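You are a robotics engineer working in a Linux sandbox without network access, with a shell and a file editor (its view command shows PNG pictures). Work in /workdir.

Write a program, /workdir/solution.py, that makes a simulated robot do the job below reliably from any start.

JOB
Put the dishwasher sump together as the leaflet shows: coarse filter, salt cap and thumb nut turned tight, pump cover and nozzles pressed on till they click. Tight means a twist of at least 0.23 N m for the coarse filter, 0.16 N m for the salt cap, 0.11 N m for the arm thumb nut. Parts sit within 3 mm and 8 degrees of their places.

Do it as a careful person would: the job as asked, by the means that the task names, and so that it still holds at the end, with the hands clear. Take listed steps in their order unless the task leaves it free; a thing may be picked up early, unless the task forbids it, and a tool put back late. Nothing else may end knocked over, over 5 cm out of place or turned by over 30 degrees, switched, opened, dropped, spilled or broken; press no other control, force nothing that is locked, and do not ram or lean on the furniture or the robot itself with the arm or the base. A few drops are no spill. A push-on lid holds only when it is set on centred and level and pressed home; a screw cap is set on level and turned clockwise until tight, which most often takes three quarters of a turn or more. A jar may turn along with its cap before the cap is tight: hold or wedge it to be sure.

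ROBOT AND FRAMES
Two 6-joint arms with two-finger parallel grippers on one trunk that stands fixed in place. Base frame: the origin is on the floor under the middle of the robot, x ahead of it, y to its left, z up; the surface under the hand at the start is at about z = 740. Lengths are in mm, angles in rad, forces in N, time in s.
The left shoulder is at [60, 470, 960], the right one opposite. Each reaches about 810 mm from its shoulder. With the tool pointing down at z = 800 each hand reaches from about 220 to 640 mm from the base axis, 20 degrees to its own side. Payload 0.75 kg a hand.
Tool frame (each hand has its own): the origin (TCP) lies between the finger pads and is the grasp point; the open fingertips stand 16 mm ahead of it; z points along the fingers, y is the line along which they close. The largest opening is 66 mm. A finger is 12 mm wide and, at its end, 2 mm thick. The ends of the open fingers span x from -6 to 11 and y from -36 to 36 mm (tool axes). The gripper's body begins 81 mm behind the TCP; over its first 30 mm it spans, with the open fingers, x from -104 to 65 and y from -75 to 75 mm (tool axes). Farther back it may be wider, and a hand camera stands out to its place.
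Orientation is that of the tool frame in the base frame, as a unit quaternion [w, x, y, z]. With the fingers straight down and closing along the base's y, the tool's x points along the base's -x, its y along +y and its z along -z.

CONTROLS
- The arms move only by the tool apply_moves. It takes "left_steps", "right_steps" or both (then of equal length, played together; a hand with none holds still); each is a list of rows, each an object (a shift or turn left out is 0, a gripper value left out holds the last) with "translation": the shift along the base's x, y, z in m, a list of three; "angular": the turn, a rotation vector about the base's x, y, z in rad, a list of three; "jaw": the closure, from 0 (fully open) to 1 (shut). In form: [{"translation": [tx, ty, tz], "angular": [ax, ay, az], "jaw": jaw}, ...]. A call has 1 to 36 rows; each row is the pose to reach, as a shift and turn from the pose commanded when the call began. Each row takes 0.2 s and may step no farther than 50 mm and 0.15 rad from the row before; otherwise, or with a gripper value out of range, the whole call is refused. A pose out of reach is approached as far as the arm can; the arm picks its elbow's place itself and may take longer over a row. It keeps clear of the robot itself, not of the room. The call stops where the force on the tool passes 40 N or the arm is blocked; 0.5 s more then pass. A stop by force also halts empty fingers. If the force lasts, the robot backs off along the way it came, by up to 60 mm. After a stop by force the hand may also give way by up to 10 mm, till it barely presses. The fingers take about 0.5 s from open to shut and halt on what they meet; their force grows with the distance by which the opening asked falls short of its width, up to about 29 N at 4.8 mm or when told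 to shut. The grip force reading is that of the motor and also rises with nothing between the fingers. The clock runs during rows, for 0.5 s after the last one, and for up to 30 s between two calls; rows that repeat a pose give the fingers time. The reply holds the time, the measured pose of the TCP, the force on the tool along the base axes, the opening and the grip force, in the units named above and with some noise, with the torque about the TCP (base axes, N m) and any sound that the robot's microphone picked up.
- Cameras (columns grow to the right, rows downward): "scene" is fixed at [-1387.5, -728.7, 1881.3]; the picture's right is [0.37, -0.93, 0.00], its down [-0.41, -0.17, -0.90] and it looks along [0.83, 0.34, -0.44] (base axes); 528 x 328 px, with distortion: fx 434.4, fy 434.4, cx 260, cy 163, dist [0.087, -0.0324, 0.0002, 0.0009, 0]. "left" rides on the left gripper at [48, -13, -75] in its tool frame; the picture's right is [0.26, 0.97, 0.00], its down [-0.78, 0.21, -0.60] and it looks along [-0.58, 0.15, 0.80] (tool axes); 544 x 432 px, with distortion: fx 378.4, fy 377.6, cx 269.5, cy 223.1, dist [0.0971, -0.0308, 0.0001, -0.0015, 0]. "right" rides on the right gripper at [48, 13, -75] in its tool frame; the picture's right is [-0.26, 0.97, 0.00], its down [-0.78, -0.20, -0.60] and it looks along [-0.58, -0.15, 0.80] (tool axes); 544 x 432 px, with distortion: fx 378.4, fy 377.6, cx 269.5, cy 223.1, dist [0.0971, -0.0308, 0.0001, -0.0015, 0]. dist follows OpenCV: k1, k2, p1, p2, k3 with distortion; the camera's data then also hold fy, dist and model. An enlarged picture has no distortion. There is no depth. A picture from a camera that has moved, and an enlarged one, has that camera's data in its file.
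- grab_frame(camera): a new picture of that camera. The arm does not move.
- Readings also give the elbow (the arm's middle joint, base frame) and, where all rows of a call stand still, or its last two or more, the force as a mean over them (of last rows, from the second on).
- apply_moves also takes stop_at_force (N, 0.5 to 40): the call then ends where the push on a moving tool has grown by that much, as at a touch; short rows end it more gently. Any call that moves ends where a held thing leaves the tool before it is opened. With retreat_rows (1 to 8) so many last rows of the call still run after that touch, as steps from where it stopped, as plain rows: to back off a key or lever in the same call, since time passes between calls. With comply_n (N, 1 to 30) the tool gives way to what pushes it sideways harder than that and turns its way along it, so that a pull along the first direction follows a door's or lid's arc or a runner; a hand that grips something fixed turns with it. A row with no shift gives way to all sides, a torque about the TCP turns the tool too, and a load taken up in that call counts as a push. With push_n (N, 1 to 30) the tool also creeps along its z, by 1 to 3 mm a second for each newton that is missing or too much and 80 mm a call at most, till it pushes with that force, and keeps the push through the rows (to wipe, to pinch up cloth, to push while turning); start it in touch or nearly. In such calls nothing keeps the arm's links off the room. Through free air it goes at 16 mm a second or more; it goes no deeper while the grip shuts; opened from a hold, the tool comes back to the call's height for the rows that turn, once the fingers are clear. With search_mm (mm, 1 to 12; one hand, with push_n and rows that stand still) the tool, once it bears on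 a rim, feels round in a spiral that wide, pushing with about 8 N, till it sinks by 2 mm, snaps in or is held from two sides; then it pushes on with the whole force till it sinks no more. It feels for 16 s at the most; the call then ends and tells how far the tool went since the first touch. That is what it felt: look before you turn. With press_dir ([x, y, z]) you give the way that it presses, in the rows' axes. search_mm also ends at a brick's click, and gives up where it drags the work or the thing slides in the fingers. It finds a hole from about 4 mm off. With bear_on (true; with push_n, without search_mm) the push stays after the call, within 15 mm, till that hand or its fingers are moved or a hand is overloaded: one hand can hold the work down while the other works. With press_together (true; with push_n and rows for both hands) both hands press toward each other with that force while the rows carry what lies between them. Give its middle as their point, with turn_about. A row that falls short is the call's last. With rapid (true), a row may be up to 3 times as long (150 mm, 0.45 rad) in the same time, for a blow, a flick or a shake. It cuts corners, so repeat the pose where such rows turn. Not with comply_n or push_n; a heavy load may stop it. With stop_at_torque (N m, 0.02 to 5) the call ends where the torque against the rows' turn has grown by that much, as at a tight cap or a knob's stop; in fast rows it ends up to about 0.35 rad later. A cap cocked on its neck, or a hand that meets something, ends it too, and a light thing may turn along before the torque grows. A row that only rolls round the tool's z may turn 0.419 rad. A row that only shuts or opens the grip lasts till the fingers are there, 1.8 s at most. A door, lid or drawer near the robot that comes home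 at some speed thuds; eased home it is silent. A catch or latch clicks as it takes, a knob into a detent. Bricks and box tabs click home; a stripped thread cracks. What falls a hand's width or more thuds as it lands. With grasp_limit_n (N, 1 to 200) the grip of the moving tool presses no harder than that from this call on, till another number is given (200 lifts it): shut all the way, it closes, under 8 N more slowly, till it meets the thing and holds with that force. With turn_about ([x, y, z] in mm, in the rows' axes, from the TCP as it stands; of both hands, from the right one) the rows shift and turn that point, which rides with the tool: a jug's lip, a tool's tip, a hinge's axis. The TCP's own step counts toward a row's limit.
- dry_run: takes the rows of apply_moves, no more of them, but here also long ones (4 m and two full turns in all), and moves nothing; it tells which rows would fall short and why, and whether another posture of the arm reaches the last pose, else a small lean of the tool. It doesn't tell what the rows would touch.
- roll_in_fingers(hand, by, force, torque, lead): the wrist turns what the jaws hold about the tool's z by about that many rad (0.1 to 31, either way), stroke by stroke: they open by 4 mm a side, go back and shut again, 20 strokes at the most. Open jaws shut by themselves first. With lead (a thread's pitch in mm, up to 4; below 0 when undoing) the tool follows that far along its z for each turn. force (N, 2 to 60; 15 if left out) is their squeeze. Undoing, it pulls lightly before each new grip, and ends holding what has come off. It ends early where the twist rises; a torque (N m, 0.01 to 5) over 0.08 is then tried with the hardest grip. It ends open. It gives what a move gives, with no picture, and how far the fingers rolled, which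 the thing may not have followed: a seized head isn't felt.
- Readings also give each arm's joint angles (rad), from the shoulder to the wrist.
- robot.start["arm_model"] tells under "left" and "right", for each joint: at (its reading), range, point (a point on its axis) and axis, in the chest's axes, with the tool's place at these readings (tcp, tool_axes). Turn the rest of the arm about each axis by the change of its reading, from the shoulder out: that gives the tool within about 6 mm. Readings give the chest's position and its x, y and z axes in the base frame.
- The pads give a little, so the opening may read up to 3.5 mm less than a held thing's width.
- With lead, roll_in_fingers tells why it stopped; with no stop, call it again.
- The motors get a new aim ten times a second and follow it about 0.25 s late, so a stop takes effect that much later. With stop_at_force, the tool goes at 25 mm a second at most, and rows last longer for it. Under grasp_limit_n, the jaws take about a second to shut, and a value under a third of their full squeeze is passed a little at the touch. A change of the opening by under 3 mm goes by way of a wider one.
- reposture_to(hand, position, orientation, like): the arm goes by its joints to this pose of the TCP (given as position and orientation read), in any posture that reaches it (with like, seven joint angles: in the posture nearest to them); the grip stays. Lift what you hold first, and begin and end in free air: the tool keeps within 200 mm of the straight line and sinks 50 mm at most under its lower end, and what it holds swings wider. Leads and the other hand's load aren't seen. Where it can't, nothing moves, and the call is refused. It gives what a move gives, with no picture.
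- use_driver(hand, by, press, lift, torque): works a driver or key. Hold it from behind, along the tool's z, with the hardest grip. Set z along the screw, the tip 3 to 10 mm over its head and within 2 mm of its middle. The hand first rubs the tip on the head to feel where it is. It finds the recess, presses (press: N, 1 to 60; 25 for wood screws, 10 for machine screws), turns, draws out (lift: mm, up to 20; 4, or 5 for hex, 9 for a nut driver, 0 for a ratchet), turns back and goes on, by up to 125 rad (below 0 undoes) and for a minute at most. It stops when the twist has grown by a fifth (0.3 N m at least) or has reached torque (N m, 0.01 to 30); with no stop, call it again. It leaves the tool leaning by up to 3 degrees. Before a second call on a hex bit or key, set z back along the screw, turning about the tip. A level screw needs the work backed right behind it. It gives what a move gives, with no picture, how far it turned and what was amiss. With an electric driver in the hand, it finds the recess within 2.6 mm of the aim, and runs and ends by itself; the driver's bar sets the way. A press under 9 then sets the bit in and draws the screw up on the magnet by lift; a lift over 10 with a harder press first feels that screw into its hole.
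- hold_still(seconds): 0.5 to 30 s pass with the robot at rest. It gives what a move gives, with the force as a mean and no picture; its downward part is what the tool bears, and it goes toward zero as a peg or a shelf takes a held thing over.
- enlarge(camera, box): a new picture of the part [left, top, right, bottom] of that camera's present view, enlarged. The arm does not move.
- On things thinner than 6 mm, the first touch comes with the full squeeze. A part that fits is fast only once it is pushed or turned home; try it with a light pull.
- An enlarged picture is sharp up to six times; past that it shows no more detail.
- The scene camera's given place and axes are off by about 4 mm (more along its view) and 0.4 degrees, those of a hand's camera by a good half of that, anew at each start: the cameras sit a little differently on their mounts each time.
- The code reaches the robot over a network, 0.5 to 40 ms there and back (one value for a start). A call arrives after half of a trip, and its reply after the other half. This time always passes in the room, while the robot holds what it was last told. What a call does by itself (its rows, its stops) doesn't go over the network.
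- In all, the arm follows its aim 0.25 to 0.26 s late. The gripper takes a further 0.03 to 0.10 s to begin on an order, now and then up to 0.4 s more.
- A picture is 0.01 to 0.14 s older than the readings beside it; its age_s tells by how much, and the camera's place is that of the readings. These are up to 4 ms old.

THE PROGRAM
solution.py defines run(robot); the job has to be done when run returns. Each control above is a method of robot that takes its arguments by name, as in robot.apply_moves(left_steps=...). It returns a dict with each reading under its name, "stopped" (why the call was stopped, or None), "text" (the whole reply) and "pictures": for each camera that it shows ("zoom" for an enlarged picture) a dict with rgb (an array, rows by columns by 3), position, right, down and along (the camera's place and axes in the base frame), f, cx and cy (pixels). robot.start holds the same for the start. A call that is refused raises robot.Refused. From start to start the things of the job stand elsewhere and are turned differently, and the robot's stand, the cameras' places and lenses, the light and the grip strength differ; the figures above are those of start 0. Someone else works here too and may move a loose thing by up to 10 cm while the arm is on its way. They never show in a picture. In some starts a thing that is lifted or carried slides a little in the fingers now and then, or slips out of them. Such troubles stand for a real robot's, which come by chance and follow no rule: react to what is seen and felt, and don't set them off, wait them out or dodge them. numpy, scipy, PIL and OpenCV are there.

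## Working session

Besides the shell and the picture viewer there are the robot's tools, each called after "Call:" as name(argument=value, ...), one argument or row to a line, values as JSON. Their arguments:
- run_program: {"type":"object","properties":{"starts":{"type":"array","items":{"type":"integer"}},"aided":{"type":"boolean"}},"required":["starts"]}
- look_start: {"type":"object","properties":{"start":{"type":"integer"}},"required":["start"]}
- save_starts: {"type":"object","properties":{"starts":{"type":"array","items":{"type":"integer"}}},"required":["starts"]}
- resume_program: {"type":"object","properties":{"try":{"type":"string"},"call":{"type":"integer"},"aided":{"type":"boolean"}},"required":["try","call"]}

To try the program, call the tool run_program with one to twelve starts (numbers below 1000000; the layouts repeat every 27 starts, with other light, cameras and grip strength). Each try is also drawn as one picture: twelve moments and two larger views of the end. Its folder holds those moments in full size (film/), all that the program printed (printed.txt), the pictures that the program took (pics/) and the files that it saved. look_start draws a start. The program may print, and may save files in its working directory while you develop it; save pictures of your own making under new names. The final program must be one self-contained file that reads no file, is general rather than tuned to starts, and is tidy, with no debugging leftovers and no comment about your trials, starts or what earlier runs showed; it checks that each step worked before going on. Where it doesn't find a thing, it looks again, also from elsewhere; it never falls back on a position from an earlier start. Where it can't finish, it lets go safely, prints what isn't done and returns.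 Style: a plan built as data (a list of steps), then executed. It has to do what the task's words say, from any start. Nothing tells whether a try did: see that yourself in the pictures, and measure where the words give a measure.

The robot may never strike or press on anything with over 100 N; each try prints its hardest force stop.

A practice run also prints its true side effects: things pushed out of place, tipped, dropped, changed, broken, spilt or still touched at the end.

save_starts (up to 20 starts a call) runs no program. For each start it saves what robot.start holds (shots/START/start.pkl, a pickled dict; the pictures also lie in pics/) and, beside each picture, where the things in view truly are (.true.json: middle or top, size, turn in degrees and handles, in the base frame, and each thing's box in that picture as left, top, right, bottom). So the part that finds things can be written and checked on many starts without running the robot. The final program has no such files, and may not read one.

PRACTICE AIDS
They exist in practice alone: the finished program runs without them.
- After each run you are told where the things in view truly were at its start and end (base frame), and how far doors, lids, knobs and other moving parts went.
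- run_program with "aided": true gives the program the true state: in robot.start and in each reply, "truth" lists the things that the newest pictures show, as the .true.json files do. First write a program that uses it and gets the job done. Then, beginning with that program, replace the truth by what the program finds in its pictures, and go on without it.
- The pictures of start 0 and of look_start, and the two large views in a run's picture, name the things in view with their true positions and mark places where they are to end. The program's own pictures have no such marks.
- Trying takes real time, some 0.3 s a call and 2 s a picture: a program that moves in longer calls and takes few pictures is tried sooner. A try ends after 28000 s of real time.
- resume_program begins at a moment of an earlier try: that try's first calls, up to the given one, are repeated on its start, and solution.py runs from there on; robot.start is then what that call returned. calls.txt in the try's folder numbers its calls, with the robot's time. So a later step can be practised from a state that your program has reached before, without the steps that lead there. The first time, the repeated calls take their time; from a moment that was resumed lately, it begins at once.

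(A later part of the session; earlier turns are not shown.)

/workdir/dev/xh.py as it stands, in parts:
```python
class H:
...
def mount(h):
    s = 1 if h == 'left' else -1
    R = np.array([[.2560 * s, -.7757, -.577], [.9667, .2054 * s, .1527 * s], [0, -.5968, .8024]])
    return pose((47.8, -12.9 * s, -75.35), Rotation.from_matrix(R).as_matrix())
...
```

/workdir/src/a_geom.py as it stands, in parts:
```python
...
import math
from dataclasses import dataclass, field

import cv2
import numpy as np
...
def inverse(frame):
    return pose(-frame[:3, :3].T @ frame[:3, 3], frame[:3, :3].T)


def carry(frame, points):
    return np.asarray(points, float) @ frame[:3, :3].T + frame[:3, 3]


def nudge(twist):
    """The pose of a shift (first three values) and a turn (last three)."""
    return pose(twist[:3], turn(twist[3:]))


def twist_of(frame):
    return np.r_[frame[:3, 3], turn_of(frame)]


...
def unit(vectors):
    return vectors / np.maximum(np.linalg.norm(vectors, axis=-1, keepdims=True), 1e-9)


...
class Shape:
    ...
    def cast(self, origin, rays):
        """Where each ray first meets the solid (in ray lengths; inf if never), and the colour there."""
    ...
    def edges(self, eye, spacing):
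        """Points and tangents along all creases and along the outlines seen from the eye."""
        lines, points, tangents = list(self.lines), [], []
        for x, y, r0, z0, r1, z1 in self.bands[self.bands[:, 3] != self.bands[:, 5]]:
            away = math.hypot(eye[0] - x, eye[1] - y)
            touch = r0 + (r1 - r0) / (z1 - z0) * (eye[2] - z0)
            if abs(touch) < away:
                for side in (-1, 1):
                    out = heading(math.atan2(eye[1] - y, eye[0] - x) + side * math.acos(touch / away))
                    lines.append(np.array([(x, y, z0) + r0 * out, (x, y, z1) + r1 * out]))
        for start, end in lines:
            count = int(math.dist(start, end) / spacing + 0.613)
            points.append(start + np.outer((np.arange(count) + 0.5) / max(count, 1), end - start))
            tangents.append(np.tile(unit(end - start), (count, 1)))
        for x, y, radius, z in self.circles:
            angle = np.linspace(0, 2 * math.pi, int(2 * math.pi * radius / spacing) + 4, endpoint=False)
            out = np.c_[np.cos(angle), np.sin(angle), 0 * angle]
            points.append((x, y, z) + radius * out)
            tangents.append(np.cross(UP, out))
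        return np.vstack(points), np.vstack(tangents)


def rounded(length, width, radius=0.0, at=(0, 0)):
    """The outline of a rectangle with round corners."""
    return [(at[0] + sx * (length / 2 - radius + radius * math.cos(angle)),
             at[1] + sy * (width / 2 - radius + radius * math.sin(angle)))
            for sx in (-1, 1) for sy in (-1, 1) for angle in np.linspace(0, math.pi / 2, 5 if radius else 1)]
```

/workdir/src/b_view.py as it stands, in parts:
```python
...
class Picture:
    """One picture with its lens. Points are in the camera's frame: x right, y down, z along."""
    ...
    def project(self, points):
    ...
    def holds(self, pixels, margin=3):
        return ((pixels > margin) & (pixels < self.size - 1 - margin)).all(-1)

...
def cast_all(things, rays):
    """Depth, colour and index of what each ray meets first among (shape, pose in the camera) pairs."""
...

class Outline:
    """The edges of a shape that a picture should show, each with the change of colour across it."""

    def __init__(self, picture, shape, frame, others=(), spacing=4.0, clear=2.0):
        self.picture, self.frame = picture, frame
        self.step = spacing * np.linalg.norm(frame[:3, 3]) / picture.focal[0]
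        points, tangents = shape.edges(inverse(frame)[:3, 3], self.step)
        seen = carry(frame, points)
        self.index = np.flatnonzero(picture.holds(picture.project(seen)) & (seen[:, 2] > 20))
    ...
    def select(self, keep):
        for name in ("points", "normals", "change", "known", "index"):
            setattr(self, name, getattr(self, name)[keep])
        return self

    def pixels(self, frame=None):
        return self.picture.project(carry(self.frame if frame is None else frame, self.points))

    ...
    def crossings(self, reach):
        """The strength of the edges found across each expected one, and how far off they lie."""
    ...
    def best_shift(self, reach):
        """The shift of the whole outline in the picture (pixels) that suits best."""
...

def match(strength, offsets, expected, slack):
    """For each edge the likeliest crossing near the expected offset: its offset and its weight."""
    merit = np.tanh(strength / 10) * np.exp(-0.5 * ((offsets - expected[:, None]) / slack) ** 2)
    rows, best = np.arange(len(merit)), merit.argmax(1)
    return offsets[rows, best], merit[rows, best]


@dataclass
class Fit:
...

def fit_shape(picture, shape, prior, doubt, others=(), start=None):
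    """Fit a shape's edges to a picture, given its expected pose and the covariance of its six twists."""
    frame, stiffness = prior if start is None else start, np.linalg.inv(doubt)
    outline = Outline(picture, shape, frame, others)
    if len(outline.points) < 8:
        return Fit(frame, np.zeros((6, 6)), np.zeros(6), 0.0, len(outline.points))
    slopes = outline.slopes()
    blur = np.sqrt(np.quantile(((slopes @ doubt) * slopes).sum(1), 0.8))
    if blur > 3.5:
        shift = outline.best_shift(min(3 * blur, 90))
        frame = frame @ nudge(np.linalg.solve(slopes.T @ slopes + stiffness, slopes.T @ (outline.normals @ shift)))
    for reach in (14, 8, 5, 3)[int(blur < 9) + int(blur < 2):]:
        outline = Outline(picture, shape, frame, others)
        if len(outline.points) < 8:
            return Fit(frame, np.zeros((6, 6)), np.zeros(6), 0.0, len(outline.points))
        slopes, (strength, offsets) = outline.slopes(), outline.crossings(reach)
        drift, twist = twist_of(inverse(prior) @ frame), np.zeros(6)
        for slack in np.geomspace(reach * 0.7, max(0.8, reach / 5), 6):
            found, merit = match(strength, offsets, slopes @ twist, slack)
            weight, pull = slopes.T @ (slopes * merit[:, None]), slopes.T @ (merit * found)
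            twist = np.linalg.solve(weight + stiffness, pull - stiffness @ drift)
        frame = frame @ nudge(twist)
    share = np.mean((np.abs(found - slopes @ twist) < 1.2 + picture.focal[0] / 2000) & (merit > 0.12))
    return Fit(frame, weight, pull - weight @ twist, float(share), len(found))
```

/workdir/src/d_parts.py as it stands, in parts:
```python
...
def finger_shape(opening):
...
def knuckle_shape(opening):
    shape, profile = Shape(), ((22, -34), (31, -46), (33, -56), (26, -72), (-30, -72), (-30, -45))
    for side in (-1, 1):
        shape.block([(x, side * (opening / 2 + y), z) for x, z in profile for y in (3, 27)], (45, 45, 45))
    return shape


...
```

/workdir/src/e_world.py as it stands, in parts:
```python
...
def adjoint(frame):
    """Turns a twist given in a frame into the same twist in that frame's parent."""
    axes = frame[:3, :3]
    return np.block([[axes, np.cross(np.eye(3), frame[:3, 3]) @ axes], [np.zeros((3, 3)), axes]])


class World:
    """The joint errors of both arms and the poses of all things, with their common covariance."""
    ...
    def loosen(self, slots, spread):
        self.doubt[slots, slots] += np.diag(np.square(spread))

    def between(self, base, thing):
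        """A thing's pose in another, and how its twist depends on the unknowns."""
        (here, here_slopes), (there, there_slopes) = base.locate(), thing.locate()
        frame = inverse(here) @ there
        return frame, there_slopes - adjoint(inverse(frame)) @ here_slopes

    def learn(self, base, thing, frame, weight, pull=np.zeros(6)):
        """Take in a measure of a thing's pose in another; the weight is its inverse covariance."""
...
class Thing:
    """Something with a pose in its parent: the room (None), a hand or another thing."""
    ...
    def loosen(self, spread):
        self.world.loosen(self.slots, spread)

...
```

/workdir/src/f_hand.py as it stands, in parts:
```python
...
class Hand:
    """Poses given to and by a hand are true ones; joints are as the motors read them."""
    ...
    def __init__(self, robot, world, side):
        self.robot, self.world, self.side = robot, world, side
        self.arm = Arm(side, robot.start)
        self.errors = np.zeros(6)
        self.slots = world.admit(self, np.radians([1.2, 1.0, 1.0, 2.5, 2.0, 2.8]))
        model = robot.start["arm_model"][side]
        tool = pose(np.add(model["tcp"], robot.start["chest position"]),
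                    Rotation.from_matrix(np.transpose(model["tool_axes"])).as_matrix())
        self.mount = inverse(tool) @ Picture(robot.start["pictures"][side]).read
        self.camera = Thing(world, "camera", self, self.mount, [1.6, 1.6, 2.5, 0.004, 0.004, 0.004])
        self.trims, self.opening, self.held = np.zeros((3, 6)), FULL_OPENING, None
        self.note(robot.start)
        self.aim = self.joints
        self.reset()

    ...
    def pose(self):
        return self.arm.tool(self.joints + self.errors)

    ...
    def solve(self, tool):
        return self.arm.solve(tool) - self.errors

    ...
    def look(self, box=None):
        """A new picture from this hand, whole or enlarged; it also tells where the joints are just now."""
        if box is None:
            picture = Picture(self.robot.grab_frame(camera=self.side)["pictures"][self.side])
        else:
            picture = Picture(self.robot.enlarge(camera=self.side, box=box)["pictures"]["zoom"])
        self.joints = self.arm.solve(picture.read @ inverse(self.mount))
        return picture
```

```bash
cd /workdir; cat dev/xh.py; echo ------; cat dev/x3.py; echo -----; cat dev/fing2.py; echo ----; cat dev/a4.py; echo ---; cat dev/a5.py; ls shots/0 shots/0/pics; cat shots/0/pics/*scene.true.json | head -c 3000
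```

```text
class H:
    def __init__(s, robot, side):
        s.r, s.side, s.arm = robot, side, Arm(side, robot.start)
        s.q = s.arm.reading(robot.start); s.trim = np.zeros((3, 6)); s.jaw = 0.
        s.sync(s.q)
    def sync(s, q):
        s.cmd = s.arm.tool(q); s.aim = q
        s.take(s.r.reposture_to(hand=s.side, position=list(s.cmd[:3, 3]), orientation=list(np.roll(Rotation.from_matrix(s.cmd[:3, :3]).as_quat(), 1))))
    def take(s, o):
        s.last = o; s.q = s.arm.reading(o); s.r.note(side=s.side, aim=s.aim.copy(), q=s.q.copy())
    def lag(s, q, way):
        w = s.arm.frames(q)[4][:3, 3] - s.arm.shoulder; lever = math.hypot(w[0], w[1]) / 1000
        mid = np.radians([0, -2.7 * lever, -.4, 0, 0, 0]); half = np.radians([.15, 2.55 * lever, .55, .22, .25, .2])
        return mid + way * half + s.trim[way, np.arange(6)]
    def send(s, aims, hold=0, **kw):
        path = []; a = s.aim
        for b in aims:
            d = twist_of(inverse(s.arm.tool(a)) @ s.arm.tool(b))
            n = int(max(np.linalg.norm(d[:3]) / 40, np.linalg.norm(d[3:]) / .11, np.abs(b - a).max() / .11)) + 1
            path += [a + (b - a) * k / n for k in range(1, n + 1)]; a = b
        path += [path[-1]] * hold
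        for i in range(0, len(path), 20):
            T = [s.arm.tool(a) for a in path[i:i + 20]]
            rows = [dict(translation=list((t[:3, 3] - s.cmd[:3, 3]) / 1000), angular=list(turn_of(t[:3, :3] @ s.cmd[:3, :3].T)), jaw=s.jaw) for t in T]
            s.cmd, s.aim = T[-1], path[i:i + 20][-1]
            s.take(s.r.apply_moves(**{s.side + '_steps': rows}, **kw))
            if s.last['stopped']: print('STOP', s.last['stopped']); break
    def goto(s, q, hold=2, gain=.6, dead=6e-4):
        d = q - s.q; way = np.where(abs(d) > dead, np.sign(d), 0).astype(int); q0 = s.q
        s.send([s.q + s.lag(s.q, way), q + s.lag(q, way)], hold)
        s.r.note(way=way, goal=q, q0=q0)
        s.trim[way, np.arange(6)] += gain * (q - s.q) * abs(way)
        return s.arm.tool(s.q)[:3, 3] - s.arm.tool(q)[:3, 3]
def mount(h):
    s = 1 if h == 'left' else -1
    R = np.array([[.2560 * s, -.7757, -.577], [.9667, .2054 * s, .1527 * s], [0, -.5968, .8024]])
    return pose((47.8, -12.9 * s, -75.35), Rotation.from_matrix(R).as_matrix())
DOWN = np.diag([-1., 1, -1])
------
OFFS={'left':np.radians([.5,-.07,.25,-.03,.38,-.44]),'right':np.radians([1.86,.04,-.29,-3.33,-1.96,-1.29])}
def run(robot):
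    r = Recorder(robot)
    hs = {h: H(r, h) for h in ('left', 'right')}
    for h, s in (('left', 1), ('right', -1)):
        hs[h].goto(hs[h].arm.solve(pose((480, s * 170, 930), DOWN)))
    E = np.eye(6)
    def step(d, tag):
        st = {}
        for h, a in hs.items():
            a.aim = a.aim + d[h]; TT = [a.arm.tool(a.aim + E[5] * .026), a.arm.tool(a.aim)]
            st[h + '_steps'] = [dict(translation=list((T[:3, 3] - a.cmd[:3, 3]) / 1000), angular=list(turn_of(T[:3, :3] @ a.cmd[:3, :3].T))) for T in TT]; a.cmd = TT[-1]
        o = r.apply_moves(**st); r.note(aims={h: a.aim for h, a in hs.items()}, tag=tag)
    for jl, jr, sl, sr in ((0, 3, .04, .08), (2, 4, .1, .08), (1, 5, .25, .08)):
        for sg in [1] * 10 + [-1] * 18 + [1] * 8:
            step({'left': sg * E[jl] * np.radians(sl), 'right': sg * E[jr] * np.radians(sr)}, (jl, jr))
    hs['right'].goto(hs['right'].arm.solve(pose((330, -420, 1080), DOWN)))
    a = hs['left']; a.jaw = 1.
    Q = lambda p: a.arm.solve(pose(p, DOWN)) - OFFS['left']
    a.goto(Q((470, 140, 860))); a.goto(Q((470, 140, 812)))
    def show(t): print(t, (a.arm.tool(a.q + OFFS['left'])[:3, 3]).round(1), 'lag', np.degrees(a.aim - a.q).round(2), a.last['left_wrist_force'], a.last['left_ft_torque'], a.last['stopped'])
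    lag = a.aim - a.q
    def put(p, t):
        q = Q(p) + lag; a.send([q + E[5] * .026, q], 2); r.note(tag=t); show(p)
    for z in list(range(808, 767, -4)): put((470, 140, z), 'press')
    for d in ((3, -2.4), (6, -4.8), (0, 0), (-3, 2.4), (-6, 4.8), (0, 0), (2.4, 3), (4.8, 6), (0, 0)): put((470 + d[0], 140 + d[1], 780), 'side')
    a.take(a.last); a.goto(Q((470, 140, 860))); a.goto(Q((517, 103, 860))); a.goto(Q((517, 103, 795))); lag = a.aim - a.q
    for x in range(507, 440, -8):
        put((x, 103, 795), 'drag')
        if a.last['stopped']: break
    a.goto(a.arm.solve(shifted(a.arm.tool(a.q), (10, 0, 80))))
    r.grab_frame(camera='left'); r.grab_frame(camera='scene')
    r.save()
-----
__name__='x'
exec(open('/workdir/dev/fing1.py').read())
data=[d for d in data if d[2]>1]
def fingers(w,xa,xb,y0,tt,zt,xc,xd,yi,yo,zb=-42,**k):
    s=Shape()
    for sg in(-1,1):
        s.block([(x,sg*(w/2+y),zt) for x in(xa,xb) for y in(y0,y0+tt)]+[(x,sg*(w/2+y),zb) for x in(xc,xd) for y in(yi,yo)],(45,45,45))
    return s
def knuckle(w):
    s=Shape()
    for sg in(-1,1):s.block([(x,sg*(w/2+y),z) for x,z in((22,-34),(31,-46),(33,-56),(26,-72),(-30,-72),(-30,-45)) for y in(0,27)],(45,45,45))
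    return s
par=dict(xa=-4,xb=8.5,y0=1,tt=1,zt=16,xc=-22,xd=23,yi=3,yo=18)
free=list(par);groups=sorted({d[0] for d in data});M={g:np.zeros(6) for g in groups};n=len(free)
for reach in (22,16,12,8,6,4,3):
    rows=[]
    for g,h,w,p in data:
        F=inverse(mount(h)@nudge(M[g]));sh=fingers(w,**par);o=Outline(p,sh,F,[(knuckle(w),F)]);o.select(~o.known);eye=inverse(F)[:3,3];base=o.pixels();J=[]
        # dark inside: polarity
        ins=cast_all([(sh,F)],p.rays(base+1.0*o.normals))[2]>=0;o.change=np.where(ins[:,None],-1.,1.)*np.ones(3);o.known[:]=True
        full=len(sh.edges(eye,o.step)[0])
        for k in free:
            P=fingers(w,**{**par,k:par[k]+1e-3}).edges(eye,o.step)[0]
            d=((p.project(carry(F,P[o.index]))-base)*o.normals).sum(1)/1e-3 if len(P)==full else np.zeros(len(base));d[abs(d)>100]=0;J.append(d)
        for e in np.diag([.01]*3+[1e-4]*3):J.append(((o.pixels(inverse(mount(h)@nudge(M[g]+e)))-base)*o.normals).sum(1)/e.sum())
        rows.append((np.r_[np.arange(n),n+6*groups.index(g)+np.arange(6)],np.array(J).T,*o.crossings(reach)))
    sg=np.r_[[5.]*n,np.tile([1.5]*3+[.003]*3,len(groups))];x=np.zeros(len(sg));x0=np.r_[np.zeros(n),np.concatenate([M[g] for g in groups])]
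    for slack in np.geomspace(reach*.7,max(.8,reach/5),6):
        H=np.diag(1/sg**2);gr=-x0/sg**2;res=[]
        for idx,J,st,of in rows:
            f,m=match(st,of,J@x[idx],slack);H[np.ix_(idx,idx)]+=J.T@(J*m[:,None])*.3;gr[idx]+=J.T@(m*f)*.3;res.append(np.mean((abs(f-J@x[idx])<1.2)&(m>.12)))
        x=np.linalg.solve(H,gr)
    for i,k in enumerate(free):par[k]+=x[i]
    for i,g in enumerate(groups):M[g]=M[g]+x[n+6*i:n+6*i+6]
    print(reach,np.mean(res),{k:round(float(v),2) for k,v in par.items()})
A=np.array(list(M.values()));print(A.mean(0),A.std(0)*[1,1,1,57,57,57])
for g in groups:
    if g[0] in(0,2,22):print(g,M[g]*[1,1,1,57,57,57])
ims=[]
for k in(0,2,5,7,20,23):
    g,h,w,p=data[k];F=inverse(mount(h)@nudge(M[g]));ims.append(draw(p,[(fingers(w,**par),F),(knuckle(w),F)],scale=1))
tile(ims,3)
----
exec(open('/workdir/dev/kin.py').read())
par=pickle.load(open('dev/par1.pkl','rb'));sh=sump(**par);D={}
for s in(2,22):
    L=pickle.load(open(f'runs/011_start{s}/log.pkl','rb'))
    su=[t for t in L[0][2]['truth'] if t['name']=='dishwasher sump'][0];W=pose((*su['centre'][:2],740),yaw=np.radians(su['yaw']));rec=[]
    for i,(n,k,o) in enumerate(L):
        if n!='grab_frame':continue
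        h=o['side'];d=o['pictures'][h];p=Picture(d);last=L[i-1][2]
        st=L[0][2];M=inverse(pose(np.array(st['arm_model'][h]['tcp'])+(0,0,960),Rotation.from_matrix(np.array(st['arm_model'][h]['tool_axes']).T).as_matrix()))@Picture(st['pictures'][h]).read
        q=ikn(h,p.read@inverse(mount(h)),o['q']);F=inverse(p.read)@W;fg=[(fingers:=Shape().block([(x,sg*y,z) for x,y,z in [(-2,33,16),(9,33,16),(-2,35,16),(9,35,16),(-22,38,-42),(25,38,-42),(-22,61,-42),(25,61,-42)]],(45,45,45)),inverse(mount(h))) for sg in(-1,1)]
        best=None
        for roll in(0,-.05,.05):
            G=pose(axes=turn([0,0,roll]))@F;sft=Outline(p,sh,G,fg).best_shift(48);G=pose(axes=turn([-sft[1]/378,sft[0]/378,0]))@G
            f=fit_shape(p,sh,G,[20,20,20,.1,.1,.1],fg,reach=14);f=fit_shape(p,sh,f.frame,[20,20,20,.1,.1,.1],fg,reach=5)
            if best is None or f.share>best.share:best=f
            if f.share>.68:break
        rec.append(dict(h=h,q=q,F=best.frame,Wt=best.weight,share=best.share,last=last,dir=last['way'],data=d,k=o['k'],qr=o['q']))
    print(s,np.round([r['share'] for r in rec],2),twist_of(inverse(mount(h))@M))
    D[s]=(W,rec)
pickle.dump(D,open('dev/cal3.pkl','wb'))
---
exec(open('/workdir/dev/lib.py').read())
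L=pickle.load(open('runs/010_start0/log.pkl','rb'))
ims=[np.ascontiguousarray(L[i-1]['pictures']['right']['rgb'][:,:,::-1]) for i,o in enumerate(L) if isinstance(o.get('P'),str)]
tile(ims,4,sc=.9)
st=pickle.load(open('shots/0/start.pkl','rb'));A={h:Arm(h,st) for h in('left','right')};DOWN=np.diag([-1.,1,-1])
def need(h,p):
    az=math.atan2(p[1]-A[h].shoulder[1],p[0]-60)
    for t in range(0,80,2):
        if A[h].allows(A[h].solve(pose(p,turn(UP*az)@turn([0,-np.radians(t),0])@DOWN))):return t
    return 99
def truth(s):
    th={}
    for c in ['scene','left','right']:
        for t in json.load(open(f'shots/{s}/pics/000_{c}.true.json'))['things']:th[(t['name'],tuple(t['centre']))]=t
    return list(th.values())
if __name__=='__main__':
  for s in range(27):
    th=truth(s);su=[t for t in th if t['name']=='dishwasher sump'][0];W=pose((*su['centre'][:2],740),yaw=np.radians(su['yaw']))
    out=''
    for n,p in(('filt',(-68,-8,65)),('pump',(10,-44,75)),('salt',(86,-32,75)),('spin',(10,34,105))):
        out+=f" {n} {need('left',carry(W,p)):2d}/{need('right',carry(W,p)):2d}"
    far=[(t['name'].split()[-1],min(need(h,np.r_[t['centre'][:2],t['foot_top_z'][1]+4]) for h in A)) for t in th if t['name']!='dishwasher sump']
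    print(f"{s:2d}",su['centre'][:2],su['yaw'],out,[f for f in far if f[1]>0])
shots/0:
pics
start.pkl

shots/0/pics:
000_left.json
000_left.png
000_left.true.json
000_right.json
000_right.png
000_right.true.json
000_scene.json
000_scene.png
000_scene.true.json
{"time_s": 0.0, "things": [{"name": "dishwasher sump", "centre": [525.0, 35.0, 798.0], "size": [240.0, 150.0, 117.0], "yaw": -90.0, "tilt": 0, "foot_top_z": [740.0, 857.0], "box": [232, 160, 283, 192]}, {"name": "sump seal", "centre": [321.0, 192.0, 751.0], "size": [61.0, 61.0, 4.0], "yaw": -115.0, "tilt": 0, "foot_top_z": [749.0, 753.0]}, {"name": "flat screen", "centre": [595.0, 259.0, 750.0], "size": [84.0, 128.0, 20.0], "yaw": -91.0, "tilt": 0, "foot_top_z": [740.0, 760.0], "box": [214, 163, 237, 176]}, {"name": "fine filter", "centre": [408.0, 163.0, 769.0], "size": [46.0, 46.0, 58.0], "yaw": 172.0, "tilt": 0, "foot_top_z": [740.0, 798.0], "box": [222, 176, 231, 190]}, {"name": "pump impeller", "centre": [658.0, -44.0, 753.0], "size": [34.0, 32.0, 26.0], "yaw": -141.0, "tilt": 0, "foot_top_z": [740.0, 766.0]}, {"name": "bearing ring", "centre": [403.0, -176.0, 744.0], "size": [28.0, 27.0, 9.0], "yaw": 133.0, "tilt": 0, "foot_top_z": [740.0, 749.0], "box": [284, 198, 290, 202]}, {"name": "spray arm", "centre": [322.0, -31.0, 750.0], "size": [244.0, 36.0, 19.0], "yaw": -83.0, "tilt": 0, "foot_top_z": [740.0, 759.0], "box": [231, 197, 279, 207]}, {"name": "coarse filter", "centre": [630.0, -207.0, 773.0], "size": [52.0, 52.0, 65.0], "yaw": 179.0, "tilt": 0, "foot_top_z": [740.0, 805.0], "box": [301, 169, 312, 183]}, {"name": "pump cover", "centre": [494.0, -223.0, 756.0], "size": [51.0, 51.0, 32.0], "yaw": 18.0, "tilt": 0, "foot_top_z": [740.0, 772.0], "box": [296, 186, 307, 196]}, {"name": "salt cap", "centre":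 [483.0, -139.0, 750.0], "size": [57.0, 57.0, 19.0], "yaw": 168.0, "tilt": 0, "foot_top_z": [740.0, 759.0], "box": [280, 186, 291, 194]}, {"name": "arm thumb nut", "centre": [403.0, -37.0, 749.0], "size": [30.0, 30.0, 17.0], "yaw": -76.0, "tilt": 0, "foot_top_z": [740.0, 757.0], "box": [258, 191, 265, 197]}, {"name": "blue nozzle", "centre": [347.0, 291.0, 747.0], "size": [16.0, 16.0, 15.0], "yaw": -119.0, "tilt": 0, "foot_top_z": [740.0, 755.0]}, {"name": "orange nozzle", "centre": [414.0, -228.0, 749.0], "size": [16.0, 16.0, 19.0], "yaw": -119.0, "tilt": 0, "foot_top_z": [740.0, 759.0]}, {"name": "blue nozzle", "centre": [409.0, -93.0, 747.0], "size": [16.0, 16.0, 15.0], "yaw": -109.0, "tilt": 0, "foot_top_z": [740.0, 755.0]}, {"name": "seal rest", "centre": [321.0, 192.0, 744.0], "size": [34.0, 66.0, 9.0], "yaw": -115.0, "tilt": 0, "foot_top_z": [740.0, 749.0], "box": [209, 190, 221, 195]}, {"name": "yellow baby bottle", "centre": [400.0, -305.0, 796.0], "size": [48.0, 48.0, 112.0], "yaw": -90.0, "tilt": 0, "foot_top_z": [740.0, 852.0], "box": [308, 184, 318, 208]}]}
```

View /workdir/start0/pics/000_scene.png

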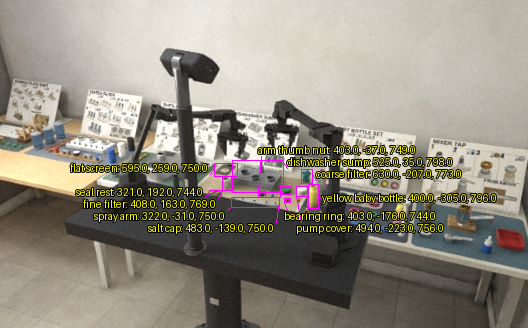

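View /workdir/start0/pics/000_right.png

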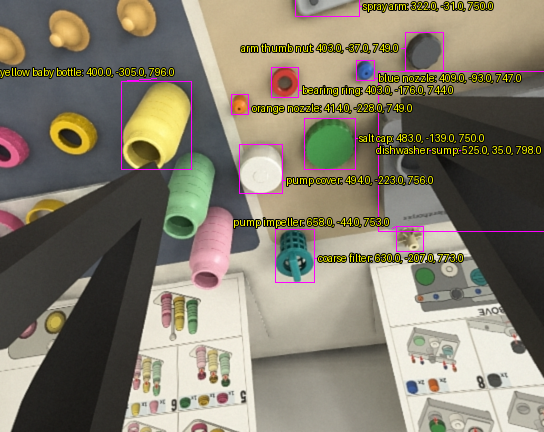

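View /workdir/lay.png

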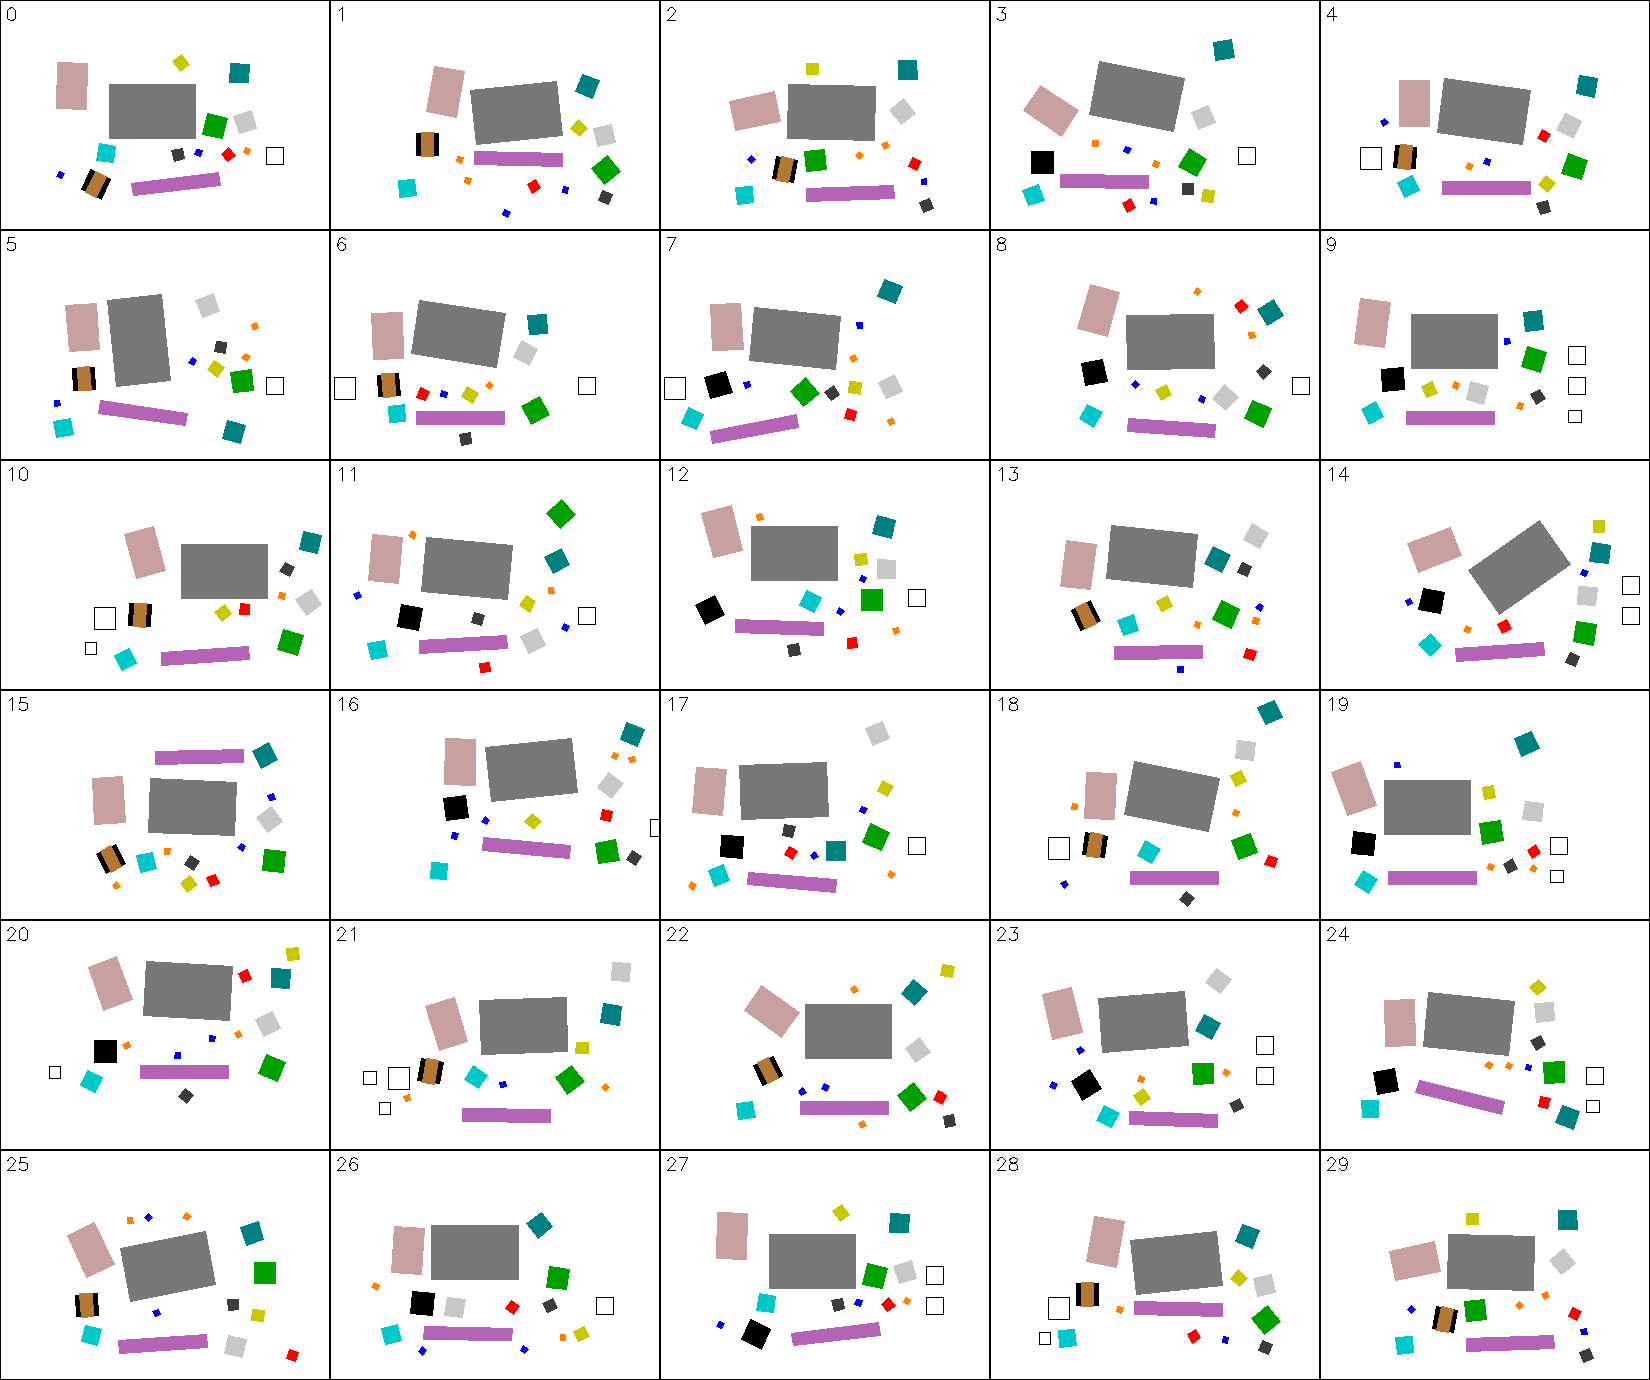

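```bash
cd /workdir; cat dev/x2.py | head -40; python3 - <<'E'
import json,glob,pickle
for s in range(0,30,3):
    th=json.load(open(f'shots/{s}/pics/000_scene.true.json'))['things']
    st=pickle.load(open(f'shots/{s}/start.pkl','rb'))
    print(s,[t['foot_top_z'] for t in th if t['name']=='dishwasher sump'],st['left_position'],st['right_position'],st['chest position'],st['pictures']['left']['f'])
E
```

```text
def run(robot):
    r = Recorder(robot)
    hs = {h: H(r, h) for h in ('left', 'right')}
    for h, s in (('left', 1), ('right', -1)):
        hs[h].goto(hs[h].arm.solve(pose((480, s * 170, 930), DOWN)))
    def step(d, tag, hold=1):
        st = {}
        for h, a in hs.items():
            a.aim = a.aim + d[h]; T = a.arm.tool(a.aim)
            st[h + '_steps'] = [dict(translation=list((T[:3, 3] - a.cmd[:3, 3]) / 1000), angular=list(turn_of(T[:3, :3] @ a.cmd[:3, :3].T)))] * hold; a.cmd = T
        o = r.apply_moves(**st); r.note(aims={h: a.aim for h, a in hs.items()}, tag=tag)
    E = np.eye(6)
    for jl, jr, sl, sr in ((0, 3, .04, .08), (1, 4, .16, .08), (2, 5, .1, .08)):
        for sg in [1] * 12 + [-1] * 24 + [1] * 12:
            step({'left': sg * E[jl] * np.radians(sl), 'right': sg * E[jr] * np.radians(sr)}, (jl, jr))
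    a = hs['right']
    for j, s in ((5, .08), (2, .1)):
        for sg in [1] * 10 + [-1] * 20:
            a.aim = a.aim + sg * E[j] * np.radians(s); a.cmd = a.arm.tool(a.aim)
            o = r.reposture_to(hand='right', position=list(a.cmd[:3, 3]), orientation=list(np.roll(Rotation.from_matrix(a.cmd[:3, :3]).as_quat(), 1)), like=list(np.insert(a.aim * a.arm.signs, 2, 0)))
            r.note(aims={h: a.aim for h, a in hs.items()}, tag=('rep', j))
    print(o['text'])
    r.save()
0 [[740.0, 857.0]] [342.7, 88.6, 979.4] [307.9, -175.4, 1072.6] [-0.0, 0.0, 959.9] 378.4
3 [[740.0, 857.0]] [404.6, 263.0, 1054.1] [347.5, -68.3, 1031.1] [-0.2, -0.1, 960.0] 378.4
6 [[740.0, 857.0]] [398.4, 303.2, 1058.3] [351.9, -36.5, 1004.5] [-0.0, -0.0, 959.8] 378.4
9 [[740.0, 857.0]] [293.4, 199.2, 1099.5] [331.2, -125.9, 1053.9] [0.1, -0.2, 959.9] 378.4
12 [[740.0, 857.0]] [312.2, 168.0, 1046.5] [344.1, -84.4, 1038.8] [0.0, -0.0, 960.0] 378.4
15 [[740.0, 857.0]] [279.8, 76.7, 1060.0] [311.1, -169.4, 1070.0] [0.1, -0.1, 960.0] 378.4
18 [[740.0, 857.0]] [328.1, 134.0, 1002.5] [378.4, -177.3, 981.1] [0.1, -0.1, 960.1] 378.4
21 [[740.0, 857.0]] [320.8, 148.7, 1008.1] [389.2, -153.4, 979.7] [0.2, 0.1, 960.1] 378.4
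24 [[740.0, 857.0]] [319.6, 153.2, 1038.9] [323.7, -143.2, 1015.1] [0.1, 0.0, 960.1] 378.4
27 [[740.0, 857.0]] [343.2, 87.2, 1026.5] [377.2, -180.6, 1004.1] [0.0, -0.1, 959.9] 378.4
```

```bash
cd /workdir; rm -f src/ex1.py src/ex_base.py
python3 - <<'E'
import re
s=open('src/a_geom.py').read()
s=s.replace("from dataclasses import dataclass, field\n","from dataclasses import dataclass\nfrom functools import cached_property\n")
s=s.replace('''        return np.vstack(points), np.vstack(tangents)

''','''        return np.vstack(points), np.vstack(tangents)

    @cached_property
    def skeleton(self):
        """Points along the creases."""
        return self.edges(np.array([0, 0, 1e4]), 5.0)[0]

    @cached_property
    def middle(self):
        return (self.skeleton.min(0) + self.skeleton.max(0)) / 2

    @cached_property
    def radius(self):
        return np.linalg.norm(self.skeleton - self.middle, axis=1).max()

    @cached_property
    def relief(self):
        """Close points all over the top."""
        low, high = self.skeleton.min(0), self.skeleton.max(0)
        eye = np.array([0, 0, 2e4])
        rays = (np.mgrid[low[0]:high[0]:1.4, low[1]:high[1]:1.4, :1].reshape(3, -1).T - eye) / eye[2]
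        depth = self.cast(eye, rays)[0]
        return eye + (rays * depth[:, None])[np.isfinite(depth)]

''')
s=s.replace("(rays * depth[:, None])[np.isfinite(depth)]","rays[np.isfinite(depth)] * depth[np.isfinite(depth), None]")
open('src/a_geom.py','w').write(s)
E
cat > src/g_eyes.py <<'E'

# ---------------------------------------------------------------- measuring things in the hands' pictures

TABLE = 740.0


class Eyes:
    """Keeps the things seen so far and measures them anew."""

    def __init__(self, world):
        self.world, self.things = world, []
        self.table = Thing(world, "table", None, pose((0, 0, TABLE)), [0, 0, 0.5, 0, 0, 0])

    def scenery(self, hand, shape, frame, but=None):
        """The fingers and the things that may hide a shape or lie behind it, with their poses in the camera."""
        own, view = inverse(hand.camera.frame), inverse(hand.camera.pose())
        found = [(finger_shape(hand.width), own), (knuckle_shape(hand.width), own)]
        middle = carry(frame, shape.middle)
        for thing in self.things:
            there = view @ thing.pose()
            centres = np.array([middle, carry(there, thing.shape.middle)])
            sizes = np.arcsin(np.minimum(np.array([shape.radius, thing.shape.radius]) / np.linalg.norm(centres, axis=1), 1))
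            if thing is not but and math.acos(min(1.0, unit(centres[0]) @ unit(centres[1]))) < sizes.sum():
                found.append((thing.shape, there))
        return found

    @staticmethod
    def floor(picture, shape, frame):
        """The covariance of a fit's twists that no number of edges takes away, since the shapes are not exact."""
        middle = carry(frame, shape.middle)
        distance = np.linalg.norm(middle)
        blur = 0.04 + 0.2 * distance / picture.focal[0]
        way = frame[:3, :3].T @ middle / distance
        floor = np.diag(np.square([blur] * 3 + [2 * blur / shape.radius] * 3))
        floor[:3, :3] += np.outer(way, way) * (2 * blur * distance / shape.radius) ** 2
        return adjoint(pose(shape.middle)) @ floor @ adjoint(pose(shape.middle)).T

    def measure(self, hand, picture, thing, slack=np.zeros(6)):
        """Fit a thing in a picture. It may have moved by the slack (six twists) since it was last known."""
        frame, slopes = self.world.between(hand.camera, thing)
        doubt = slopes @ self.world.doubt @ slopes.T + np.diag(np.square(slack)) + self.floor(picture, thing.shape, frame)
        return fit_shape(picture, thing.shape, frame, doubt, self.scenery(hand, thing.shape, frame, thing))

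    def accept(self, hand, picture, thing, fit):
        soften = np.linalg.inv(np.eye(6) + fit.weight @ self.floor(picture, thing.shape, fit.frame))
        self.world.learn(hand.camera, thing, fit.frame, soften @ fit.weight, soften @ fit.pull)

    def sight(self, hand, picture, thing, slack=np.zeros(6), enough=0.45):
        """Measure a thing and take that in, if enough of its edges are there."""
        fit = self.measure(hand, picture, thing, slack)
        seen = fit.share >= enough and fit.count >= 12
        if seen:
            thing.loosen(slack)
            self.accept(hand, picture, thing, fit)
        trace("sight", hand=hand, picture=picture, thing=thing, fit=fit, seen=seen)
        return seen

    def zoom(self, hand, thing, margin=1.5):
        """An enlarged picture of a thing, or None if it is out of view."""
        whole = hand.whole
        middle = carry(inverse(hand.camera.pose()) @ thing.pose(), thing.shape.middle)
        if middle[2] < 20 or not whole.holds(whole.project(middle)):
            return None
        half = np.clip(margin * thing.shape.radius * whole.focal[0] / middle[2], 45, whole.size[1] / 2) * whole.size / whole.size[1]
        centre = np.clip(whole.project(middle), half, whole.size - half)
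        return hand.look([int(round(value)) for value in (*(centre - half), *(centre + half))])

    def sight_fingers(self, hand, picture):
        """The dark fingers against what lies behind them tell how the camera sits on its mount."""
        shape, knuckles = finger_shape(hand.width), knuckle_shape(hand.width)
        prior, slopes = self.world.between(hand.camera, hand)
        frame, stiffness = prior, np.linalg.inv(slopes @ self.world.doubt @ slopes.T)
        for reach in (22, 14, 8, 5, 3):
            outline = Outline(picture, shape, frame, [(knuckles, frame)])
            outline.select(~outline.known)
            inside = cast_all([(shape, frame)], picture.rays(outline.pixels() + outline.normals))[2] >= 0
            outline.change, outline.known = np.where(inside[:, None], -1.0, 1.0) * np.ones(3), np.ones(len(inside), bool)
            fit = outline.adjust(reach, prior, stiffness)
            frame = fit.frame
        trace("fingers", hand=hand, picture=picture, fit=fit)
        if fit.share > 0.5:
            soften = np.linalg.inv(np.eye(6) + fit.weight @ np.diag(np.square([0.2, 0.15, 0.3, 0.003, 0.003, 0.003])))
            self.world.learn(hand.camera, hand, fit.frame, soften @ fit.weight, soften @ fit.pull)
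        return fit.share > 0.5
E
python3 - <<'E'
s=open('/workdir/src/b_view.py').read()
a=s.index('def match(');b=s.index('@dataclass')
m=s[a:b];c=s.index('def fit_shape');F=s[b:c]
s=s[:a].rstrip()+'''

    def adjust(self, reach, prior, stiffness):
        """Move the shape to the edges found within reach (pixels), held toward a prior pose by that stiffness."""
        slopes, (strength, offsets) = self.slopes(), self.crossings(reach)
        drift, twist, rows = twist_of(inverse(prior) @ self.frame), np.zeros(6), np.arange(len(slopes))
        for slack in np.geomspace(reach * 0.7, max(0.8, reach / 5), 6):
            merits = np.tanh(strength / 10) * np.exp(-0.5 * ((offsets - (slopes @ twist)[:, None]) / slack) ** 2)
            found, merit = offsets[rows, merits.argmax(1)], merits.max(1)
            weight, pull = slopes.T @ (slopes * merit[:, None]), slopes.T @ (merit * found)
            twist = np.linalg.solve(weight + stiffness, pull - stiffness @ drift)
        share = np.mean((np.abs(found - slopes @ twist) < 1.2 + self.picture.focal[0] / 2000) & (merit > 0.12))
        return Fit(self.frame @ nudge(twist), weight, pull - weight @ twist, float(share), len(found))


def fit_shape(picture, shape, prior, doubt, others=()):
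    """Fit a shape's edges to a picture, given its expected pose and the covariance of its six twists."""
    fit, stiffness = Fit(prior, np.zeros((6, 6)), np.zeros(6), 0.0, 0), np.linalg.inv(doubt)
    outline = Outline(picture, shape, prior, others)
    if len(outline.points) < 8:
        return fit
    slopes, frame = outline.slopes(), prior
    blur = np.sqrt(np.quantile(((slopes @ doubt) * slopes).sum(1), 0.8))
    if blur > 3.5:
        shift = outline.best_shift(min(3 * blur, 90))
        frame = frame @ nudge(np.linalg.solve(slopes.T @ slopes + stiffness, slopes.T @ (outline.normals @ shift)))
    for reach in (14, 8, 5, 3)[int(blur < 9) + int(blur < 2):]:
        outline = Outline(picture, shape, frame, others)
        if len(outline.points) < 8:
            break
        fit = outline.adjust(reach, prior, stiffness)
        frame = fit.frame
    return fit
'''
s=s.replace('class Outline:',F+'class Outline:')
open('/workdir/src/b_view.py','w').write(s)
open('/workdir/dev/lib.py','a').write('\n'+m+'\ndef trace(*a,**k):pass\n')
s=open('/workdir/src/f_hand.py').read()
s=s.replace('''        self.mount = inverse(tool) @ Picture(robot.start["pictures"][side]).read
''','''        self.whole = Picture(robot.start["pictures"][side])
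        self.mount = inverse(tool) @ self.whole.read
''')
s=s.replace('''            picture = Picture(self.robot.grab_frame(camera=self.side)["pictures"][self.side])''','''            picture = self.whole = Picture(self.robot.grab_frame(camera=self.side)["pictures"][self.side])''')
open('/workdir/src/f_hand.py','w').write(s)
E
cat > dev/b1.py <<'E'
exec(open('/workdir/dev/lib.py').read())
class Fake:
    def __init__(s,st):s.start=st
    def reposture_to(s,**k):return s.start
def trace(tag,**k):
    f=k['fit'];print(tag,k['hand'].side,round(f.share,2),f.count,end=' | ')
for s in(2,22):
    L=pickle.load(open(f'runs/011_start{s}/log.pkl','rb'));r=Fake(L[0][2]);w=World();E=Eyes(w);H={h:Hand(r,w,h) for h in('left','right')}
    for h in H.values():E.sight_fingers(h,h.whole);print(twist_of(inverse(h.mount)@h.camera.frame)*[1,1,1,57,57,57],np.sqrt(np.diag(w.doubt)[h.camera.slots])*[1,1,1,57,57,57])
    su=[t for t in L[0][2]['truth'] if t['name']=='dishwasher sump'][0];W=pose((*su['centre'][:2],0),yaw=np.radians(su['yaw']))
    S=Thing(w,'sump',E.table,W,[10,10,0,0,0,.03]);E.things.append(S);t=time.time()
    for i,(n,k,o) in enumerate(L):
        if n!='grab_frame':continue
        h=H[o['side']];p=Picture(o['pictures'][h.side]);h.joints=h.arm.solve(p.read@inverse(h.mount));E.sight(h,p,S)
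    print(time.time()-t,twist_of(S.pose()),su['centre'],np.radians(su['yaw']))
    for h in H.values():print(np.degrees(h.errors),np.degrees(np.sqrt(np.diag(w.doubt)[h.slots])),twist_of(inverse(h.mount)@h.camera.frame)*[1,1,1,57,57,57])
E
python3 dev/b1.py
```

```text
fingers left 0.91 215 | [-0.09 -1.1  -2.14  0.05 -0.09 -0.03] [0.3  0.34 0.28 0.15 0.15 0.14]
fingers right 0.99 218 | [-0.55  1.16 -2.08  0.01 -0.12 -0.01] [0.29 0.34 0.28 0.15 0.15 0.14]
sight left 0.76 732 | sight left 0.75 685 | sight left 0.75 668 | sight left 0.87 830 | sight left 0.8 803 | sight left 0.82 872 | sight left 0.78 759 | sight left 0.84 842 | sight left 0.81 831 | sight left 0.8 703 | sight left 0.8 736 | sight left 0.75 766 | sight left 0.8 741 | sight left 0.8 686 | sight left 0.79 765 | sight left 0.79 840 | sight left 0.77 616 | sight left 0.88 815 | sight left 0.79 670 | sight left 0.87 801 | sight left 0.86 764 | sight left 0.74 763 | sight left 0.75 763 | sight left 0.8 667 | sight left 0.81 843 | sight left 0.8 704 | sight left 0.8 696 | sight left 0.78 755 | sight left 0.88 833 | sight left 0.75 732 | sight right 0.8 733 | sight right 0.81 725 | sight right 0.8 770 | sight right 0.81 788 | sight right 0.8 634 | sight right 0.81 796 | sight right 0.84 595 | sight right 0.75 758 | sight right 0.84 601 | sight right 0.84 719 | sight right 0.81 775 | sight right 0.85 739 | sight right 0.82 648 | sight right 0.8 860 | sight right 0.78 692 | sight right 0.78 763 | sight right 0.8 952 | sight right 0.84 816 | sight right 0.84 805 | sight right 0.8 760 | sight right 0.82 798 | sight right 0.79 633 | sight right 0.78 638 | sight right 0.84 795 | sight right 0.79 783 | sight right 0.82 673 | sight right 0.84 715 | sight right 0.83 597 | sight right 0.79 793 | sight right 0.78 737 | 2.731257677078247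 [518.76 -15.83 739.16  -0.    -0.    -1.58] [521.0, -18.0, 798.0] -1.5882496193148399
[ 0.5  -0.09  0.16 -0.83  0.72 -1.12] [0.02 0.04 0.05 0.01 0.03 0.15] [-0.   -0.89 -2.36  0.13 -0.08 -0.02]
[-0.5  -0.49  0.68  1.75 -0.51 -4.32] [0.02 0.04 0.05 0.02 0.04 0.15] [-0.4   1.02 -1.68  0.15 -0.06  0.02]
fingers left 0.99 218 | [ 1.8   1.04  1.65 -0.12 -0.01 -0.09] [0.28 0.33 0.28 0.15 0.15 0.14]
fingers right 0.97 217 | [-1.18 -1.25  0.34  0.02 -0.12  0.15] [0.29 0.33 0.28 0.15 0.15 0.14]
sight left 0.72 726 | sight left 0.73 719 | sight left 0.73 642 | sight left 0.83 839 | sight left 0.74 833 | sight left 0.77 711 | sight left 0.78 814 | sight left 0.76 813 | sight left 0.77 862 | sight left 0.72 829 | sight left 0.79 831 | sight left 0.77 866 | sight left 0.76 813 | sight left 0.76 703 | sight left 0.78 765 | sight left 0.76 843 | sight left 0.69 750 | sight left 0.7 601 | sight left 0.85 822 | sight left 0.73 688 | sight left 0.85 803 | sight left 0.69 729 | sight left 0.71 725 | sight left 0.85 801 | sight left 0.76 842 | sight left 0.75 812 | sight left 0.72 824 | sight left 0.78 815 | sight left 0.81 838 | sight left 0.72 712 | sight right 0.81 724 | sight right 0.72 679 | sight right 0.77 739 | sight right 0.79 789 | sight right 0.79 639 | sight right 0.8 818 | sight right 0.8 755 | sight right 0.83 654 | sight right 0.73 769 | sight right 0.84 745 | sight right 0.8 626 | sight right 0.79 790 | sight right 0.84 752 | sight right 0.79 848 | sight right 0.78 728 | sight right 0.81 982 | sight right 0.83 884 | sight right 0.8 762 | sight right 0.77 887 | sight right 0.8 833 | sight right 0.83 738 | sight right 0.76 630 | sight right 0.77 631 | sight right 0.78 882 | sight right 0.8 988 | sight right 0.82 792 | sight right 0.85 740 | sight right 0.79 750 | sight right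 0.8 785 | sight right 0.8 717 | 2.8087260723114014 [523.77 -62.94 739.32   0.     0.    -1.57] [525.0, -65.0, 798.0] -1.5707963267948966
[-0.26  0.07  0.06  1.19  0.33  0.44] [0.02 0.04 0.05 0.01 0.03 0.15] [ 1.82  1.24  1.22 -0.11  0.01 -0.07]
[-0.15  0.18 -0.42  0.89  0.67  0.13] [0.02 0.04 0.05 0.02 0.04 0.15] [-1.1  -1.56  0.69  0.13  0.01  0.26]
```

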